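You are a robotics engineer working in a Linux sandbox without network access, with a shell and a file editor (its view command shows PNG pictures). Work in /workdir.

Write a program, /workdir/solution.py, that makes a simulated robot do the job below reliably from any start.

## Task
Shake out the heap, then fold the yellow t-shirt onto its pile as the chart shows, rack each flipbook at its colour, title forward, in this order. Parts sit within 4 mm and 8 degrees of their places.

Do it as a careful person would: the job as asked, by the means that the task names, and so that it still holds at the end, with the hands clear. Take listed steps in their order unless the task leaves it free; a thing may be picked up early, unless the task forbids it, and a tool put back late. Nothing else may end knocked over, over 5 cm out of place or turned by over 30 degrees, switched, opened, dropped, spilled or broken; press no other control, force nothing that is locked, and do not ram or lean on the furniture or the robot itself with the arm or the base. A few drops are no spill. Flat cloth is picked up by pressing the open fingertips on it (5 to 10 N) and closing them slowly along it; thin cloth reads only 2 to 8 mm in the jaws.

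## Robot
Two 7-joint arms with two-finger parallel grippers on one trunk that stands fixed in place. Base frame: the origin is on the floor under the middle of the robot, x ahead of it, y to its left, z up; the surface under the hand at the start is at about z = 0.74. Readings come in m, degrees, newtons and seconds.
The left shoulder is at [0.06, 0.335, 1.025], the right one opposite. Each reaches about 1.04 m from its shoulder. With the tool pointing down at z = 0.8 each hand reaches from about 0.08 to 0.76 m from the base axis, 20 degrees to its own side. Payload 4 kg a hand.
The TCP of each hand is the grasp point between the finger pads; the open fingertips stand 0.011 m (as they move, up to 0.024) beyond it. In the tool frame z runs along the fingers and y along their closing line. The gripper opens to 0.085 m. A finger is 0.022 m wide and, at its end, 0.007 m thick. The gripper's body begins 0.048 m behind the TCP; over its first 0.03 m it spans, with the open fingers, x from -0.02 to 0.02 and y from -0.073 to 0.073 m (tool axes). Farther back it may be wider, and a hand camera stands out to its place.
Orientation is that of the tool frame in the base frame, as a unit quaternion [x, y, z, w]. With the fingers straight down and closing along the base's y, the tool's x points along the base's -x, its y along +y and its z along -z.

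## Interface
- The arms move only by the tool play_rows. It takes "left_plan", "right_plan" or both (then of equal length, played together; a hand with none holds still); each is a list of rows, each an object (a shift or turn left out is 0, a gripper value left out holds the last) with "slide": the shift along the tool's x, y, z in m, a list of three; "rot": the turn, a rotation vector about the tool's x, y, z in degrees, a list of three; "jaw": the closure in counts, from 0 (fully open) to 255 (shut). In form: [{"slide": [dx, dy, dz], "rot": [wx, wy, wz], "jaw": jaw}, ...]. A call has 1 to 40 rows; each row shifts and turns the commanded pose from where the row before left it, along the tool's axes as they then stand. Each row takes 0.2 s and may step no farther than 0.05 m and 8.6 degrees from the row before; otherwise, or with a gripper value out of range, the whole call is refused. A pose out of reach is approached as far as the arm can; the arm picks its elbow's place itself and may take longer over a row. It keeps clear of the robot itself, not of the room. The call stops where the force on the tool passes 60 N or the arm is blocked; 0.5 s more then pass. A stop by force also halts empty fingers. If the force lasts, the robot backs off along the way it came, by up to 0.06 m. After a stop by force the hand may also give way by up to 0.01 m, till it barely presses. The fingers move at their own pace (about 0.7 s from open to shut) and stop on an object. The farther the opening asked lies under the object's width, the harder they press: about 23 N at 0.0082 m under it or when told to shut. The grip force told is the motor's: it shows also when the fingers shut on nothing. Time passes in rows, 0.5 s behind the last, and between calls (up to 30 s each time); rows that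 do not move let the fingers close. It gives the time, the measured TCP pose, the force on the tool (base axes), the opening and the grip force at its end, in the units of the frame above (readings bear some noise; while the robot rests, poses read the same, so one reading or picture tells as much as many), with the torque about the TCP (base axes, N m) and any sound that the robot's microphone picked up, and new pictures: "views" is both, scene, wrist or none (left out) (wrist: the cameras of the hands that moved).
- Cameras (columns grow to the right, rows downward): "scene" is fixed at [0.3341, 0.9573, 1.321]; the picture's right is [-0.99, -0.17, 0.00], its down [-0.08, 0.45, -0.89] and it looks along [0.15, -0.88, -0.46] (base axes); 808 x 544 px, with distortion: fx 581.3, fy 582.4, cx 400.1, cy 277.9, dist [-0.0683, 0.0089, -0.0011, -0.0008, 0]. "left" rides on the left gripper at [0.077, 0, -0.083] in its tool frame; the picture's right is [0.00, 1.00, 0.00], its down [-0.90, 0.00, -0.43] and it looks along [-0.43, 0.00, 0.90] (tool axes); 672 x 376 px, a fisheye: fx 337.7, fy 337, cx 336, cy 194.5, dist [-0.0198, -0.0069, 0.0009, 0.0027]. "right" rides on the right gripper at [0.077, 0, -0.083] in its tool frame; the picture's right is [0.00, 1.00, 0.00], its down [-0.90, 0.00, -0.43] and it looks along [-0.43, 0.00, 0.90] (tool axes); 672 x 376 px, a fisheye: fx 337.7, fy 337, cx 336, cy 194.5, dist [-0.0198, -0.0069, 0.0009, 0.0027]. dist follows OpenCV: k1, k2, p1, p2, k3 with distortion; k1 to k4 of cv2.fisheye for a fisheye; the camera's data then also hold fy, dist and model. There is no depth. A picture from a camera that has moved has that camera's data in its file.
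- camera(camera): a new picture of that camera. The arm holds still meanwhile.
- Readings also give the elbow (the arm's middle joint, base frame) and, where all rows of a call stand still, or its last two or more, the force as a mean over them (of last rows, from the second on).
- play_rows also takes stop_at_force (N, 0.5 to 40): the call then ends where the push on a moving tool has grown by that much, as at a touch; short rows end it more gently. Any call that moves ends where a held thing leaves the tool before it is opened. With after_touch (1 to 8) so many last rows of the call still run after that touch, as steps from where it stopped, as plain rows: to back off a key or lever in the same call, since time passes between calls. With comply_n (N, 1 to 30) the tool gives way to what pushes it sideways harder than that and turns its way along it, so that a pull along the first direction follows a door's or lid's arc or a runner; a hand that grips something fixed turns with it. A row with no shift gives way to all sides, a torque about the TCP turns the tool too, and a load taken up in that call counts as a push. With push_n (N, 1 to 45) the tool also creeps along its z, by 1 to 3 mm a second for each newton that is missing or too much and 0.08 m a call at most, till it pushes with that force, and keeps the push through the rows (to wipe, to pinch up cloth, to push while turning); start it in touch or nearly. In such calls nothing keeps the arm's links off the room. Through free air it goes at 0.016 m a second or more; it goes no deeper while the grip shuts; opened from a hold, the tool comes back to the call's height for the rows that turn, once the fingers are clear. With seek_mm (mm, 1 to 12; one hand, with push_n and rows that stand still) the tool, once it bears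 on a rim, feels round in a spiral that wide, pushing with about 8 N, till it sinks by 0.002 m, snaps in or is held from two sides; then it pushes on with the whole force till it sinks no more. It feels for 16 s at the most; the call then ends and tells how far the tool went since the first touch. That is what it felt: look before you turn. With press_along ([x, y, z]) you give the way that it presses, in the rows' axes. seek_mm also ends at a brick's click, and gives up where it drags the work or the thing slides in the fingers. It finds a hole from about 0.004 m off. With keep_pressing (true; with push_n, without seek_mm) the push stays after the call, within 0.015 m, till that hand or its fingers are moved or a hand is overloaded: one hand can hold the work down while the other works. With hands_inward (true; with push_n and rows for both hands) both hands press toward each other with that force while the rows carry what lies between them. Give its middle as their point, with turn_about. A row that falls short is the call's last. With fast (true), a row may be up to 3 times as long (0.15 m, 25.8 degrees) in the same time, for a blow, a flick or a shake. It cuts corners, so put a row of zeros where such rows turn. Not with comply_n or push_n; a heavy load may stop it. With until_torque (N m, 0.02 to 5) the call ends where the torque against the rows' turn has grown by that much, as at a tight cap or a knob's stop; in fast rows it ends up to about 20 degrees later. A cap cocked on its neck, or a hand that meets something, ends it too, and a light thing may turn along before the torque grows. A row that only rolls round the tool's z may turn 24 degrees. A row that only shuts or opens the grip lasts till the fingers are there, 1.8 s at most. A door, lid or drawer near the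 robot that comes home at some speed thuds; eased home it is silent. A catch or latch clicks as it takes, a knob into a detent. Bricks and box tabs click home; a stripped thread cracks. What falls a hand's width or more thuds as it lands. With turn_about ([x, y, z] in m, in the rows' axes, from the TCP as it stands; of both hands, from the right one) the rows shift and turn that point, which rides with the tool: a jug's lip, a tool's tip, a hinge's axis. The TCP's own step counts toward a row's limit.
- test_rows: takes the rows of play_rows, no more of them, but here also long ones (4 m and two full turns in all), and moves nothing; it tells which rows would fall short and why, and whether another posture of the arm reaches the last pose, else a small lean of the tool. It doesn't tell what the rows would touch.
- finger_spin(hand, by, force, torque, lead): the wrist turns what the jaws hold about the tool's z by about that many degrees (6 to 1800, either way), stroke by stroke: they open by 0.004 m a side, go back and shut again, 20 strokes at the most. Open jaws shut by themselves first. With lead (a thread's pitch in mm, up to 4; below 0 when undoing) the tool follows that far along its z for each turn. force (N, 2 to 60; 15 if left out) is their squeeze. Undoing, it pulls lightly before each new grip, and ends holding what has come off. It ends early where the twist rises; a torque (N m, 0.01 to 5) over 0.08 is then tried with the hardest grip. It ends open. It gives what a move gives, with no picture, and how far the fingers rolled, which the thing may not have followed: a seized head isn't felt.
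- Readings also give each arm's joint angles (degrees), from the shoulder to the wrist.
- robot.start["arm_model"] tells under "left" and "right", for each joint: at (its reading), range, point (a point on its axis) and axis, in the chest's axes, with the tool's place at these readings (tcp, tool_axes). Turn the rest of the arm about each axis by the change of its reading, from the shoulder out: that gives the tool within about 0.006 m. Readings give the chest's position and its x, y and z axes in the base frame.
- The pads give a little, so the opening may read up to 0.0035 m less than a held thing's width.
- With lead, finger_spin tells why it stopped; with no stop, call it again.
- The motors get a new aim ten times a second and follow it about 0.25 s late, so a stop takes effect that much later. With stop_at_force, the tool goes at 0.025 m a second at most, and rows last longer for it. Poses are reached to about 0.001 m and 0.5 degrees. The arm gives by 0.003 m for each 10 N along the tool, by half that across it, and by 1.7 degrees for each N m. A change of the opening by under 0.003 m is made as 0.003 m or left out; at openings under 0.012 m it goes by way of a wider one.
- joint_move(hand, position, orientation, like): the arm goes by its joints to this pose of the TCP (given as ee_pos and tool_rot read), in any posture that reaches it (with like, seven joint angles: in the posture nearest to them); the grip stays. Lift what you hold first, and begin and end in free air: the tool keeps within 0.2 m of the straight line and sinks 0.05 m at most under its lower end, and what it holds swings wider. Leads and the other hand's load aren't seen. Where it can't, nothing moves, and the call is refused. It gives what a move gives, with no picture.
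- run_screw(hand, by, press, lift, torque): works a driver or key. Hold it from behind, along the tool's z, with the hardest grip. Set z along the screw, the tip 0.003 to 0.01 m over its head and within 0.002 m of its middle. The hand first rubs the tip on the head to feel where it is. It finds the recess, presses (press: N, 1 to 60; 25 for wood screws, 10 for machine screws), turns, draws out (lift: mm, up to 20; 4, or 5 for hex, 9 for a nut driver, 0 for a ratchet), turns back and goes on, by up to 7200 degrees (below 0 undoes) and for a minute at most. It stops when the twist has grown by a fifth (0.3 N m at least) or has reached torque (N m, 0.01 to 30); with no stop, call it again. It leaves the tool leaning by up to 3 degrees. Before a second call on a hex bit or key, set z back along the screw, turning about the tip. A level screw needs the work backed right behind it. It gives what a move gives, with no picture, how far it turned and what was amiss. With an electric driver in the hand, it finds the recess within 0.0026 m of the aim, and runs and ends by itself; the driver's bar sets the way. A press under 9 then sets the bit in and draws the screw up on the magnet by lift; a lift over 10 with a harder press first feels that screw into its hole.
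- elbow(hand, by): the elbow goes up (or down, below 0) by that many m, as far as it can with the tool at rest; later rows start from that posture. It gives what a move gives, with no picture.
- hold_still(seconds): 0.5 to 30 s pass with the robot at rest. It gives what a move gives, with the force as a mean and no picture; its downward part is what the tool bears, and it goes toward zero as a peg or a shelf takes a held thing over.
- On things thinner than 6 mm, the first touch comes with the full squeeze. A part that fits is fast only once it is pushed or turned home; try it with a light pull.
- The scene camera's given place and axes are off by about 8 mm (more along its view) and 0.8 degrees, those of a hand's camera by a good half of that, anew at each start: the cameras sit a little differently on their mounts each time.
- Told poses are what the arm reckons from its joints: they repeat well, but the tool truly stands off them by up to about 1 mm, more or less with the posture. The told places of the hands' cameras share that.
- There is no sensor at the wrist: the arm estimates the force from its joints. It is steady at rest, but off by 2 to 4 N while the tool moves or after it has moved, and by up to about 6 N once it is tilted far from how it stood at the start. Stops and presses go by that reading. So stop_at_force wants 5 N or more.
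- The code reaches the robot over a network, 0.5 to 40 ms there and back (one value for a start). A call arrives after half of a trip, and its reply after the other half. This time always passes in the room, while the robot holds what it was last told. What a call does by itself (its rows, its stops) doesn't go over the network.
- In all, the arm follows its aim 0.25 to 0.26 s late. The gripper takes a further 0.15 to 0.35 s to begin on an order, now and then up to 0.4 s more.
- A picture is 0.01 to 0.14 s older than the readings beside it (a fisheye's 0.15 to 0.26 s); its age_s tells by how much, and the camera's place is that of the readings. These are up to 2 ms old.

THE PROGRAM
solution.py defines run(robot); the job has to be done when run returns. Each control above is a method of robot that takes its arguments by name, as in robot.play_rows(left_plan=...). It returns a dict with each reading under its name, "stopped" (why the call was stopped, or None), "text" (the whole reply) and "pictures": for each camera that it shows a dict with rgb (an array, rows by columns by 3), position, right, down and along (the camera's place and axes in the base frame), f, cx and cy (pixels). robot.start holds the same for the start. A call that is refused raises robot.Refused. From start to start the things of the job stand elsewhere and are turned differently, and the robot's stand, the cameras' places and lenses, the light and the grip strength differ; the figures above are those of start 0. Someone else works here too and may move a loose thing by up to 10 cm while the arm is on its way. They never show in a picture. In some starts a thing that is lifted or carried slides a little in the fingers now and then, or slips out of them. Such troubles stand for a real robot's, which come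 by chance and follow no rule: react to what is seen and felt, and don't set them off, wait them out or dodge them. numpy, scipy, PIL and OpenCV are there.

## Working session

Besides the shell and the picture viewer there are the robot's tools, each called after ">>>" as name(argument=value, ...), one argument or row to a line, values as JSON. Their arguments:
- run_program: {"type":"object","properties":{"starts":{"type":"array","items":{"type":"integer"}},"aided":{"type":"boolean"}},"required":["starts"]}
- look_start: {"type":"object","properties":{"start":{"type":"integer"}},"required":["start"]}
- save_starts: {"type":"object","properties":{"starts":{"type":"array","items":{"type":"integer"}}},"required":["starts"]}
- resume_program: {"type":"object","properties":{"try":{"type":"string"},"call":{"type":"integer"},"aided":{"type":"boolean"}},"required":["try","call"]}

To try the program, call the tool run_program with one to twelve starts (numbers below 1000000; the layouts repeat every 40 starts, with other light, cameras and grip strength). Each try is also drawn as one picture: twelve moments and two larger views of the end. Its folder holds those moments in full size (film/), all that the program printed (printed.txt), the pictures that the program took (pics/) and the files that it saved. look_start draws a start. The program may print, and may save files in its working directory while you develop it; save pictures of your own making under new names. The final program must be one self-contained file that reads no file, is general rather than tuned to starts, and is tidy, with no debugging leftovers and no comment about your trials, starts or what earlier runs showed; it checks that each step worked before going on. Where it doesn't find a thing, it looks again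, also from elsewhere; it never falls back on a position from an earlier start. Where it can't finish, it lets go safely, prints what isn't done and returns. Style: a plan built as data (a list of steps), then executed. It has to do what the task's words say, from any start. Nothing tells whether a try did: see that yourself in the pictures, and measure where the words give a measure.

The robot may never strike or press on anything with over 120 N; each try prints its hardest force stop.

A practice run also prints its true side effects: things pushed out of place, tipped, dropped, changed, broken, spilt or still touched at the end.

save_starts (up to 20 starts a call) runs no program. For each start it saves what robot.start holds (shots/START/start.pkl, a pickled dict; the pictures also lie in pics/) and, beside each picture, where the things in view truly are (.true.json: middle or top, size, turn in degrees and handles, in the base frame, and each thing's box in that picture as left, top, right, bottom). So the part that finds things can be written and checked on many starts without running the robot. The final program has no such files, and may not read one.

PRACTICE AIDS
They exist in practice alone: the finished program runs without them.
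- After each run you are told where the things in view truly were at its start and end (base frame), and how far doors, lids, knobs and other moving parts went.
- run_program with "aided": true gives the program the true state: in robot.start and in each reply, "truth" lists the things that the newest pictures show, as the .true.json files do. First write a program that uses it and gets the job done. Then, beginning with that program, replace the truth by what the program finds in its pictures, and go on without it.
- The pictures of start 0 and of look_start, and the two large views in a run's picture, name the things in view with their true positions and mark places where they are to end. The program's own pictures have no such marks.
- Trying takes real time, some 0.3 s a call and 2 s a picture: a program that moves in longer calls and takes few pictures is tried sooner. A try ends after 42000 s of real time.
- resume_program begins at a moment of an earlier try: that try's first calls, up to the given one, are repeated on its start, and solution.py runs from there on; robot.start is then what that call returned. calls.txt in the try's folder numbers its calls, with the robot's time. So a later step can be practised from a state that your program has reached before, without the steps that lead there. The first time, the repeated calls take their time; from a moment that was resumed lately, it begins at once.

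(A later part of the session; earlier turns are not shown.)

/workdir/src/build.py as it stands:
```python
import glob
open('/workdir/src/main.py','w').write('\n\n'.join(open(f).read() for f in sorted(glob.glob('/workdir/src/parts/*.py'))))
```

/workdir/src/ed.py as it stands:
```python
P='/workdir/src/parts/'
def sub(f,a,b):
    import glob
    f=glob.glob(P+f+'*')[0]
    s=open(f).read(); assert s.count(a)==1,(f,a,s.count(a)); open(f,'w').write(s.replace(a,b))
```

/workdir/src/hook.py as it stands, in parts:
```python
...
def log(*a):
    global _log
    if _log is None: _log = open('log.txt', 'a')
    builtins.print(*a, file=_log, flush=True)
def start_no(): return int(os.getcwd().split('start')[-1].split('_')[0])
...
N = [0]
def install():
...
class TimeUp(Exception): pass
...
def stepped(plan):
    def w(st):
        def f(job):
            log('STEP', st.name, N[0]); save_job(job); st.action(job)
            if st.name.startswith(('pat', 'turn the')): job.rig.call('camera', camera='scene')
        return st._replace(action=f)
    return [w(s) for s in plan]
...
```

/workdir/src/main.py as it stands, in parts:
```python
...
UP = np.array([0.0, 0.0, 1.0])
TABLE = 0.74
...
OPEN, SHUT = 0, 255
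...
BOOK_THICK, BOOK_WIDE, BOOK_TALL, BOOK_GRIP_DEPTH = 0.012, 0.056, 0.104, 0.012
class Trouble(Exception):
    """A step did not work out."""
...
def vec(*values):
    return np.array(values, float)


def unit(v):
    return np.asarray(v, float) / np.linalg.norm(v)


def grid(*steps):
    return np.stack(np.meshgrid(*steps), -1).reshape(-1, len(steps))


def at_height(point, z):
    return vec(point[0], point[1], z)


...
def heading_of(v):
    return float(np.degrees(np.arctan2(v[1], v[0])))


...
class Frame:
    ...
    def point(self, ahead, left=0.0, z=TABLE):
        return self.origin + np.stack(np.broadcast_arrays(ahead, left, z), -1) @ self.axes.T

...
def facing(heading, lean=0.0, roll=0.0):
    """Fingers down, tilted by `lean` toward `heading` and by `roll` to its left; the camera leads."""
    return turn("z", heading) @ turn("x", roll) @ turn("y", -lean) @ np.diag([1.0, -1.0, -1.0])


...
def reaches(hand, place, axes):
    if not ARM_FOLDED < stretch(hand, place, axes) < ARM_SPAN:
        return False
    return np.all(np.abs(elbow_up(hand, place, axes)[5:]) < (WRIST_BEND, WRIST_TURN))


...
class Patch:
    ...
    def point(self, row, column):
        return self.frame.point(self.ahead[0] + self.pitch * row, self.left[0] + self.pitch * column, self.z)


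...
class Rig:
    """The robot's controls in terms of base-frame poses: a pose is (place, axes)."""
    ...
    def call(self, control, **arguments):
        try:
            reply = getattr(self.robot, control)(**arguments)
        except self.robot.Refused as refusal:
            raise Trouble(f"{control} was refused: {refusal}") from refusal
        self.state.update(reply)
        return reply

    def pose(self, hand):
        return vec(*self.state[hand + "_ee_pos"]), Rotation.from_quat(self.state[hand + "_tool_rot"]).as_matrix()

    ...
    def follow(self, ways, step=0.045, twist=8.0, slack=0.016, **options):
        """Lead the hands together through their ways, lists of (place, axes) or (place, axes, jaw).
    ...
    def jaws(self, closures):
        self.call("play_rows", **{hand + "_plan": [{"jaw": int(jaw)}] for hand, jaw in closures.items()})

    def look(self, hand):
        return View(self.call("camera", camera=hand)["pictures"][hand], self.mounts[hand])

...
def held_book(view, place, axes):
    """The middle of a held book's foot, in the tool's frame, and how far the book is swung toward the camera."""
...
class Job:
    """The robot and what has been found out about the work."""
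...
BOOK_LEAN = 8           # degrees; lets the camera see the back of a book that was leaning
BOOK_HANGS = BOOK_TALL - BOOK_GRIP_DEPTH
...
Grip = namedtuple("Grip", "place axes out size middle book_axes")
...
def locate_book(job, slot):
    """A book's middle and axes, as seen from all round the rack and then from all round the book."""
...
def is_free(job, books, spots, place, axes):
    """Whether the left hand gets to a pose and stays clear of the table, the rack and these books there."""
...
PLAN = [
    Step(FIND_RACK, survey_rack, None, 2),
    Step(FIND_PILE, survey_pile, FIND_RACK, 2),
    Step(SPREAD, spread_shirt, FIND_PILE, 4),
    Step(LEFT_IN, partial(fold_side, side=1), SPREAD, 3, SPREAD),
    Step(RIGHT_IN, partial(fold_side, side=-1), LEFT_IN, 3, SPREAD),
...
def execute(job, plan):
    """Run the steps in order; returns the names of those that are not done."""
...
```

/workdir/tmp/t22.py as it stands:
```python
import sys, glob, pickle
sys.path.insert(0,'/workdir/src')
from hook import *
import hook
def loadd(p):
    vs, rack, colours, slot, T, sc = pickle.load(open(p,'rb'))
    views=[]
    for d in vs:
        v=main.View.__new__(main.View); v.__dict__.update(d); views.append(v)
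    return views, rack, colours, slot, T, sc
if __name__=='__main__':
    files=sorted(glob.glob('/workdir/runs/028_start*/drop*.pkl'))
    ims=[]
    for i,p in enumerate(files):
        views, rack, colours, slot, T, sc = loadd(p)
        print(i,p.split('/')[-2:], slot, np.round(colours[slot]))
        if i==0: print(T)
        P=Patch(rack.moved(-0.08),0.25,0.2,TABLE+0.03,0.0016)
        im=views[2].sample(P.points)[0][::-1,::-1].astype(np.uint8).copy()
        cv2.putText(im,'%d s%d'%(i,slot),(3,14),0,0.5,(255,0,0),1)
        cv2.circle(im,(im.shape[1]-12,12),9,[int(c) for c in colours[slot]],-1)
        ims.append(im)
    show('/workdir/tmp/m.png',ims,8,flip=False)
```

```bash
cd /workdir/src; python3 - <<'E'
from ed import sub
sub('75', """        for lean, side, shallow, lower in itertools.product(range(-88, 89, 8), (1, -1), (0, 4, 8, 12, 15), (0, 14)):
            fingers = np.sin(np.radians(lean)) * across - np.cos(np.radians(lean)) * up
            axes = np.array([np.cross(side * closing, fingers), side * closing, fingers]).T
            place = middle + (BOOK_HANGS - BOOK_TALL / 2 - lower / 1000) * up - shallow / 1000 * fingers
            direct = size == BOOK_WIDE and side < 0 and -8 <= lean <= 32 and shallow <= 4 and not lower
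            steep = np.degrees(np.arccos(np.clip(-fingers[2], -1, 1)))
            cost = abs(lean - BOOK_LEAN) + steep + 2 * shallow + lower + 100 * abs(closing[2]) - 100 * direct
            if steep < 62 and abs(closing[2]) < 0.7:
                options.append((cost, spots, direct, Grip(place, axes, out, size, middle, book_axes)))
""", """        for lean, side in itertools.product(range(-88, 89, 8), (1, -1)):
            fingers = np.sin(np.radians(lean)) * across - np.cos(np.radians(lean)) * up
            axes = np.array([np.cross(side * closing, fingers), side * closing, fingers]).T
            steep = np.degrees(np.arccos(np.clip(-fingers[2], -1, 1)))
            if steep > 52:
                continue
            for shallow, lower, aside in itertools.product((0, 5, 9, 12, 15), (0, 15, 30), (0, 4, -4, 7, -7)):
                place = middle + (BOOK_HANGS - BOOK_TALL / 2) * up - (lower * up + axes @ vec(aside, 0, shallow)) / 1000
                direct = size == BOOK_WIDE and side < 0 and -8 <= lean <= 32 and not lower
                cost = 1.3 * abs(lean - BOOK_LEAN) + steep + 2 * shallow + lower + 3 * abs(aside)
                grip = Grip(place, axes, out, size, middle, book_axes)
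                options.append((cost + 150 * abs(closing[2]) - 100 * direct, spots, direct, grip))
""")
sub('70', '''def seat_book(job, pocket, floor):
    """See how the book hangs and lower it upright into a pocket, trying to either side where it meets the rim."""''',
'''def seat_book(job, pocket, floor, pivot):
    """See how the book hangs from `pivot`, in the tool's frame, and lower it upright into a pocket.

    Where it meets the rim, it is tried again a little to each side."""''')
sub('70', '''        foot, swing = held_book(rig.look("left"), *rig.pose("left"))
''', '''        place, axes = rig.pose("left")
        foot, swing = held_book(rig.look("left"), place + axes @ pivot, axes)
''')
sub('70', "floor) - axes @ foot", "floor) - axes @ (pivot + foot)")
sub('70', "        seat_book(job, pocket, floor)\n", "        seat_book(job, pocket, floor, pivot)\n")
sub('70', """    drawn, upright = place + 0.025 * grip.out, grip.book_axes.T @ axes
    lifted = at_height(drawn, max(over[2], place[2] + 0.12))
    way = [(drawn, axes), (lifted, axes), (over, pocket.axes @ upright)]
""", """    pivot = axes.T @ (grip.middle + (BOOK_HANGS - BOOK_TALL / 2) * grip.book_axes[:, 2] - place)
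    drawn, upright = place + 0.025 * grip.out, pocket.axes @ grip.book_axes.T @ axes
    lifted = at_height(drawn, max(over[2], place[2] + 0.12))
    way = [(drawn, axes), (lifted, axes), (over - upright @ pivot, upright)]
""")
E
python3 build.py; cd ..; (python3 tmp/t26.py 0 1 2 8  > tmp/a.txt &  python3 tmp/t26.py 9 11 16 22 > tmp/b.txt; wait); cat tmp/a.txt tmp/b.txt; cat src/pack.py
```

```text
0 err [ 1. -0. -5.] 8 0 NONE 2.0s
1 err [-2.  0.  0.] 90 2 stand size 0.056 fingers [-0.03 -0.01 -1.  ] x [ 0.83  0.56 -0.03] off [15.  0. 37.] at [0.57 0.36] h -105 fingers [ 0.26  0.97 -0.03] q [  34.   75.    0.   86.   72.   94. -162.] 0.2s
2 err [ 0. -2. 12.] 98 1 stand size 0.012 fingers [ 0.01 -0.77 -0.63] x [ 0.06  0.63 -0.77] off [-0. -0. 40.] at [ 0.37 -0.04] h 0 fingers [-0.    0.41 -0.91] q [  58.   51.    0.   74.   13.   77. -153.] 0.0s
8 err [-1.  3. -3.] 102 40 NONE 1.0s
9 err [-3.  2. -5.] 99 1 stand size 0.056 fingers [ 0.17 -0.13 -0.98] x [ 0.98 -0.04  0.18] off [0. 0. 3.] at [0.62 0.12] h -120 fingers [ 0.5   0.87 -0.03] q [  50.   88.    0.   49.   73.  102. -140.] 0.3s
11 err [-15.  -3.  -1.] 8 1 direct size 0.056 fingers [-0.01 -0.04 -1.  ] x [ 1.   -0.06 -0.  ] off [ 0. -0. 40.] 0.1s
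16 err [-3.  2. -1.] 103 1 stand size 0.056 fingers [ 0.01  0.31 -0.95] x [ 0.28 -0.91 -0.29] off [-15.  -0.  28.] at [ 0.52 -0.08] h 0 fingers [ 0.98  0.   -0.17] q [ 72.  68.   0. 103. -74. -77.   9.] 0.1s
22 err [-2. -1.  1.] 90 1 stand size 0.056 fingers [-0.13 -0.1  -0.99] x [-0.74 -0.65  0.16] off [15.  0. 43.] at [0.47 0.16] h 75 fingers [-0.25 -0.95 -0.17] q [-16.  69.   0.  89. -58.  92. -19.] 0.2s
"""solution.py = main + hook embedded + a dev run body (argv[1] file)"""
import sys
m=open('/workdir/src/main.py').read(); h=open('/workdir/src/hook.py').read(); body=open(sys.argv[1]).read()
open('/workdir/solution.py','w').write(f'''import sys, types, os
def module(name, source):
    made = sys.modules[name] = types.ModuleType(name); exec(compile(source, name + '.py', 'exec'), made.__dict__)
module('main', {m!r})
module('hook', {h!r})
from hook import *
{body}''')
```

```bash
cd /workdir/src; python3 - <<'E'
from ed import sub
sub('75', """            for shallow, lower, aside in itertools.product((0, 5, 9, 12, 15), (0, 15, 30), (0, 4, -4, 7, -7)):
                place = middle + (BOOK_HANGS - BOOK_TALL / 2) * up - (lower * up + axes @ vec(aside, 0, shallow)) / 1000
                direct = size == BOOK_WIDE and side < 0 and -8 <= lean <= 32 and not lower
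                cost = 1.3 * abs(lean - BOOK_LEAN) + steep + 2 * shallow + lower + 3 * abs(aside)
                grip = Grip(place, axes, out, size, middle, book_axes)
                options.append((cost + 150 * abs(closing[2]) - 100 * direct, spots, direct, grip))
""", """            for shift in grid((0, 0.004, -0.004, 0.007, -0.007), (0, 0.015, 0.03), np.arange(0, 0.025, 0.003)):
                place = middle + (BOOK_HANGS - BOOK_TALL / 2 - shift[1]) * up - axes @ (shift * (1, 0, 1))
                overlap = np.all(np.abs((place + pad @ axes.T - middle) @ book_axes) < BOOK_SIZE / 2, 1).mean()
                direct = size == BOOK_WIDE and side < 0 and -8 <= lean <= 32 and not shift[1]
                cost = 1.6 * abs(lean - BOOK_LEAN) + steep + 150 * abs(closing[2]) + np.abs(shift) @ (2000, 1000, 1000)
                if overlap > 0.13:
                    grip = Grip(place, axes, out, size, middle, book_axes)
                    options.append((cost - 100 * direct - 50 * overlap, spots, direct, grip))
""")
sub('75', """    out, options = unit(UP + 3 * max(up[2] - 0.5, 0.0) * up), []
""", """    out, options = unit(UP + 3 * max(up[2] - 0.5, 0.0) * up), []
    pad = grid(np.linspace(-0.01, 0.01, 8), 0.0, np.linspace(-0.018, 0.018, 13))
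""")
sub('75', """        if all(is_free(job, books, spots, grip.place + rise * UP, grip.axes) for rise in (0.0, 0.2)):
""", """        if is_free(job, books, spots, *grip[:2]):
""")
sub('75', '''    """Whether the left hand gets to a pose and stays clear of the table, the rack and these books there."""
    if not reaches("left", place, axes):
''', '''    """Whether the left hand can come down to a pose, clear of the table, the rack and these books."""
    if not (reaches("left", place, axes) and reaches("left", at_height(place, OVER_BOOKS), axes)):
''')
sub('75', """        poses = (pose, (pose[0] + 0.2 * UP, pose[1]), (stand.point(0, 0, TABLE + BOOK_HANGS), facing(stand.heading, 15)))
        if all(is_free(job, books, spots, *each) for each in poses):
""", """        from_above = stand.point(0, 0, TABLE + BOOK_HANGS), facing(stand.heading, 15)
        if is_free(job, books, spots, *pose) and is_free(job, books, spots, *from_above):
""")
sub('75', "(at_height(drawn, TABLE + 0.29), grip.axes)", "(at_height(drawn, OVER_BOOKS), grip.axes)")
sub('75', "at_height(place, TABLE + 0.29)", "at_height(place, OVER_BOOKS)")
sub('75', "def locate_book(", "OVER_BOOKS = TABLE + 0.27\n\n\ndef locate_book(")
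sub('00', "BOOK_THICK, BOOK_WIDE, BOOK_TALL, BOOK_GRIP_DEPTH = 0.012, 0.056, 0.104, 0.012", "BOOK_THICK, BOOK_WIDE, BOOK_TALL = BOOK_SIZE = np.array([0.012, 0.056, 0.104])\nBOOK_HANGS = BOOK_TALL - 0.012     # from the grip to the foot")
sub('70', "BOOK_HANGS = BOOK_TALL - BOOK_GRIP_DEPTH\n", "")
sub('40', "half, hanging = BOOK_WIDE / 2 - 0.0002, BOOK_TALL - BOOK_GRIP_DEPTH", "half = BOOK_WIDE / 2 - 0.0002")
sub('40', "(length.ravel() - hanging)", "(length.ravel() - BOOK_HANGS)")
sub('40', "vec(-10.0, hanging, 0.0)", "vec(-10.0, BOOK_HANGS, 0.0)")
sub('45', """    size = vec(BOOK_THICK, BOOK_WIDE, BOOK_TALL)
    steps = [np.linspace(-length / 2, length / 2, 2 * round(length / pitch) + 1)[1::2] for length in size]
""", """    steps = [np.linspace(-length / 2, length / 2, 2 * round(length / pitch) + 1)[1::2] for length in BOOK_SIZE]
""")
sub('45', """side * size[axis] / 2, *steps[axis + 1:])
        places.append(face)
        areas.append(np.tile(side * np.eye(3)[axis] * size.prod() / size[axis] / len(face), (len(face), 1)))
""", """side * BOOK_SIZE[axis] / 2, *steps[axis + 1:])
        places.append(face)
        areas += [side * np.eye(3)[axis] * BOOK_SIZE.prod() / BOOK_SIZE[axis] / len(face)] * len(face)
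""")
sub('45', "np.concatenate(places), np.concatenate(areas)", "np.concatenate(places), np.array(areas)")
E
python3 build.py; cd ..; (python3 tmp/t26.py 0 1 2 8  > tmp/a.txt &  python3 tmp/t26.py 9 11 16 22 > tmp/b.txt; wait); cat tmp/a.txt tmp/b.txt
cat > tmp/body_recover.py <<'E'
def run(robot):
    if '/runs/' not in os.getcwd(): return main.run(robot)
    install(); job = Job(robot); rig = job.rig; s = start_no(); rng = np.random.default_rng(s)
    todo = {s % 3, s % 3 + 3}; follow = main.Rig.follow
    def scene(tag):
        sc = rig.call('camera', camera='scene'); cv2.imwrite('s%03d_%s.jpg' % (N[0], tag), sc['pictures']['scene']['rgb'][:, :, ::-1]); return sc
    def follow2(self, ways, **kw):
        w = ways.get('left'); fr = sys._getframe(1)
        if fr.f_code.co_name == 'carry_book' and len(w) == 3 and fr.f_locals['slot'] in todo:
            todo.discard(fr.f_locals['slot']); f = rng.uniform(-0.1, 0.9); log('DROP', fr.f_locals['slot'], f)
            if f > 0: w = w[:2] + [(w[1][0] + f * (w[2][0] - w[1][0]), w[1][1]), (*w[2], 60)]
            else: w = [w[0], (w[1][0] + f * (w[1][0] - w[0][0]), w[1][1]), (*w[1], 60), w[2]]
            follow(self, {'left': w}, **kw); self.jaws({'left': OPEN}); raise Trouble('dropped')
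        return follow(self, ways, **kw)
    main.Rig.follow = follow2
    fit = main.fit_book
    def fit2(job, slot, views, around, reach):
        T = [t for t in rig.state.get('truth') or [] if 'flip' in t['name']]
        if reach < 0.1:
            sc = scene('fit'); T += [t for t in sc.get('truth') or [] if 'flip' in t['name'] and not any(u['centre'] == t['centre'] for u in T)]
        pickle.dump(([dict(v.__dict__) for v in views], job.rack, job.colours, slot, T, around), open('fit%03d_%d.pkl' % (N[0], len(views)), 'wb'))
        mid, ax = fit(job, slot, views, around, reach)
        if T:
            tt = min(T, key=lambda t: np.linalg.norm(np.array(t['centre']) - mid))
            log('FIT', slot, 'err', np.round(1000 * (mid - tt['centre']), 1), 'tilt %.0f' % np.degrees(np.arccos(ax[2, 2])), tt['tilt'], 'yaw %.0f' % heading_of(-ax[:, 1]), tt['yaw'])
        return mid, ax
    main.fit_book = fit2
    for name in ('take_book', 'let_book_go'):
        def wrap_(name, f):
            def g(job, *a):
                try: return f(job, *a)
                finally:
                    if sys._getframe(2).f_code.co_name != 'rack_book': scene(name)
            setattr(main, name, g)
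        wrap_(name, getattr(main, name))
    try: log('UNDONE', execute(job, stepped([st for st in PLAN if 'rack' in st.name])))
    except Exception: log(traceback.format_exc())
E
python3 src/pack.py tmp/body_recover.py; cat tmp/t6.py | head -60
```

```text
0 err [ 1. -0. -5.] 8 1 direct size 0.056 fingers [ 0.15  0.01 -0.99] x [0.98 0.11 0.15] off [-6. -0. 60.] 0.4s
1 err [-2.  0.  0.] 90 3 stand size 0.056 fingers [-0.03 -0.01 -1.  ] x [ 0.83  0.56 -0.03] off [15.  0. 37.] at [0.57 0.36] h -105 fingers [ 0.26  0.97 -0.03] q [  34.   75.    0.   86.   72.   94. -162.] 0.4s
2 err [ 0. -2. 12.] 98 1 stand size 0.012 fingers [ 0.01 -0.77 -0.63] x [ 0.06  0.63 -0.77] off [-0. -0. 40.] at [ 0.37 -0.04] h 0 fingers [-0.    0.41 -0.91] q [  58.   51.    0.   74.   13.   77. -153.] 0.2s
8 err [-1.  3. -3.] 102 62 NONE 1.9s
9 err [-3.  2. -5.] 99 1 stand size 0.056 fingers [ 0.17 -0.13 -0.98] x [ 0.98 -0.04  0.18] off [0. 0. 3.] at [0.62 0.12] h -120 fingers [ 0.5   0.87 -0.03] q [  50.   88.    0.   49.   73.  102. -140.] 0.5s
11 err [-15.  -3.  -1.] 8 1 direct size 0.056 fingers [-0.01 -0.04 -1.  ] x [ 1.   -0.06 -0.  ] off [ 0. -0. 40.] 0.5s
16 err [-3.  2. -1.] 103 1 stand size 0.056 fingers [-0.03  0.43 -0.9 ] x [ 0.28 -0.86 -0.42] off [-17.  -0.  46.] at [ 0.52 -0.08] h 0 fingers [ 0.95  0.   -0.31] q [ 71.  60.   0. 105. -76. -68.  15.] 0.3s
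22 err [-2. -1.  1.] 90 1 stand size 0.056 fingers [-0.13 -0.1  -0.99] x [-0.74 -0.65  0.16] off [15.  0. 43.] at [0.29 0.16] h 45 fingers [-0.69 -0.7  -0.17] q [ -7.  66.   0. 100. -38.  91.  -8.] 0.4s
import sys; sys.path.insert(0,'/workdir/src')
from dry import *
class Refused(Exception): pass
class Fake:
    Refused = Refused
    def __init__(s):
        s.P={h:(vec(0.45,0.3*SIDE[h],1.05),facing(0)) for h in HANDS}; s.t=0; s.start=s.out(); s.warn=[]; s.gap={}
    def out(s):
        o={'time':s.t}
        for h in HANDS:
            o[h+'_ee_pos']=s.P[h][0].tolist(); o[h+'_tool_rot']=Rotation.from_matrix(s.P[h][1]).as_quat().tolist(); o[h+'_opening']=0.003; o[h+'_ft_force']=[0,0,0]
        return o
    def check(s,h):
        q=elbow_up(h,*s.P[h]); st=stretch(h,*s.P[h])
        if not 0.25<st<0.73 or abs(q[5])>115 or abs(q[6])>172 or abs(q[0])>100:
            f=sys._getframe(1); n=[]
            while f:
                if f.f_code.co_filename.endswith('main.py'): n.append(f.f_code.co_name)
                f=f.f_back
            w=(h,'<'.join(n[2:5]))
            if w not in [x[0] for x in s.warn]: s.warn.append((w,round(st,3),np.round(q).astype(int).tolist()))
    def clear(s):
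        pts={}
        for h in HANDS:
            p,a=s.P[h]; w=p-WRIST_TO_TCP*a[:,2]; q=elbow_up(h,p,a); e=SHOULDER[h]+UPPER_ARM*(turn('z',-SIDE[h]*q[0])@turn('y',q[1]))[:,2]
            t=np.linspace(0,1,12)[:,None]; g=p-0.085*a[:,2]
            P=[np.c_[SHOULDER[h]+t*(e-SHOULDER[h]),[0.047]*12],np.c_[e+t*(w-e),[0.045]*12],np.c_[w+t*(g-w),[0.042]*12],np.c_[p+a@CAMERA_PLACE-0.01*a[:,2]+(2*t-1)*0.05*a[:,1],[0.018]*12]]
            pts[h]=np.vstack(P)
        A,B=pts['left'],pts['right']; d=(np.linalg.norm(A[:,None,:3]-B[None,:,:3],axis=2)-A[:,None,3]-B[None,:,3]).min()
        f=sys._getframe(1); n=[]
        while f:
            if f.f_code.co_filename.endswith('main.py'): n.append(f.f_code.co_name)
            f=f.f_back
        s.gap[n[-1]]=min(s.gap.get(n[-1],9),round(float(d),3))
    def play_rows(s,**k):
        for i in range(max(len(k.get(h+'_plan',[])) for h in HANDS)):
          s.clear()
          for h in HANDS:
            for r in k.get(h+'_plan',[])[i:i+1]:
                p,a=s.P[h]; sl=np.array(r.get('slide',[0,0,0])); ro=np.array(r.get('rot',[0,0,0]))
                m=3 if k.get('fast') else 1
                assert np.linalg.norm(sl)<=0.05*m and np.linalg.norm(ro)<=8.6*m
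                s.P[h]=(p+a@sl,a@Rotation.from_rotvec(np.radians(ro)).as_matrix()); s.check(h)
        s.t+=0.5+0.2*max(len(k.get(h+'_plan',[])) for h in HANDS); return s.out()
    def joint_move(s,hand,position,orientation,like):
        s.P[hand]=(np.array(position),Rotation.from_quat(orientation).as_matrix()); s.check(hand); s.t+=2.5; return s.out()
    def hold_still(s,seconds): s.t+=seconds; return s.out()
main.Rig.look=lambda self,h: load('shots/0/pics/000_left.png')
G=[]
main.print=lambda *a: G.append([g and (round(g[0]),g[1]) for g in a[1]]) if a[0]=='side grips' else None
piles={20:(0.62,-0.51),31:(0.583,-0.498),19:(0.534,-0.508),34:(0.4365,-0.594),15:(0.597,-0.458),9:(0.4,-0.549)}
for s in map(int,sys.argv[1:]) if sys.argv[1:] else range(40):
    T={t['name']:t for t in truth(s)}; k=vec(*T['sales rack board']['centre'])
    G.clear(); R=Fake(); job=Job(R); job.rack=Frame(k+vec(0.076,0,0))
    job.pile=Frame(vec(*T['shirt pile board']['centre']),T['shirt pile board']['yaw']+90) if 'shirt pile board' in T else Frame(vec(*piles.get(s,k[:2]+vec(0,-0.72))))
    job.last_seen=vec(*T['yellow t-shirt']['centre']); job.work=work_frame(job); fake(job,ORDER)
    try:
        for st in PLAN[2:11]: name=st.name; st.action(job)
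        print(s,'ok',list(R.gap.values()),G,[w[0] for w in R.warn])
    except Trouble as e: print(s,name,e,list(R.gap.values()),G)
```

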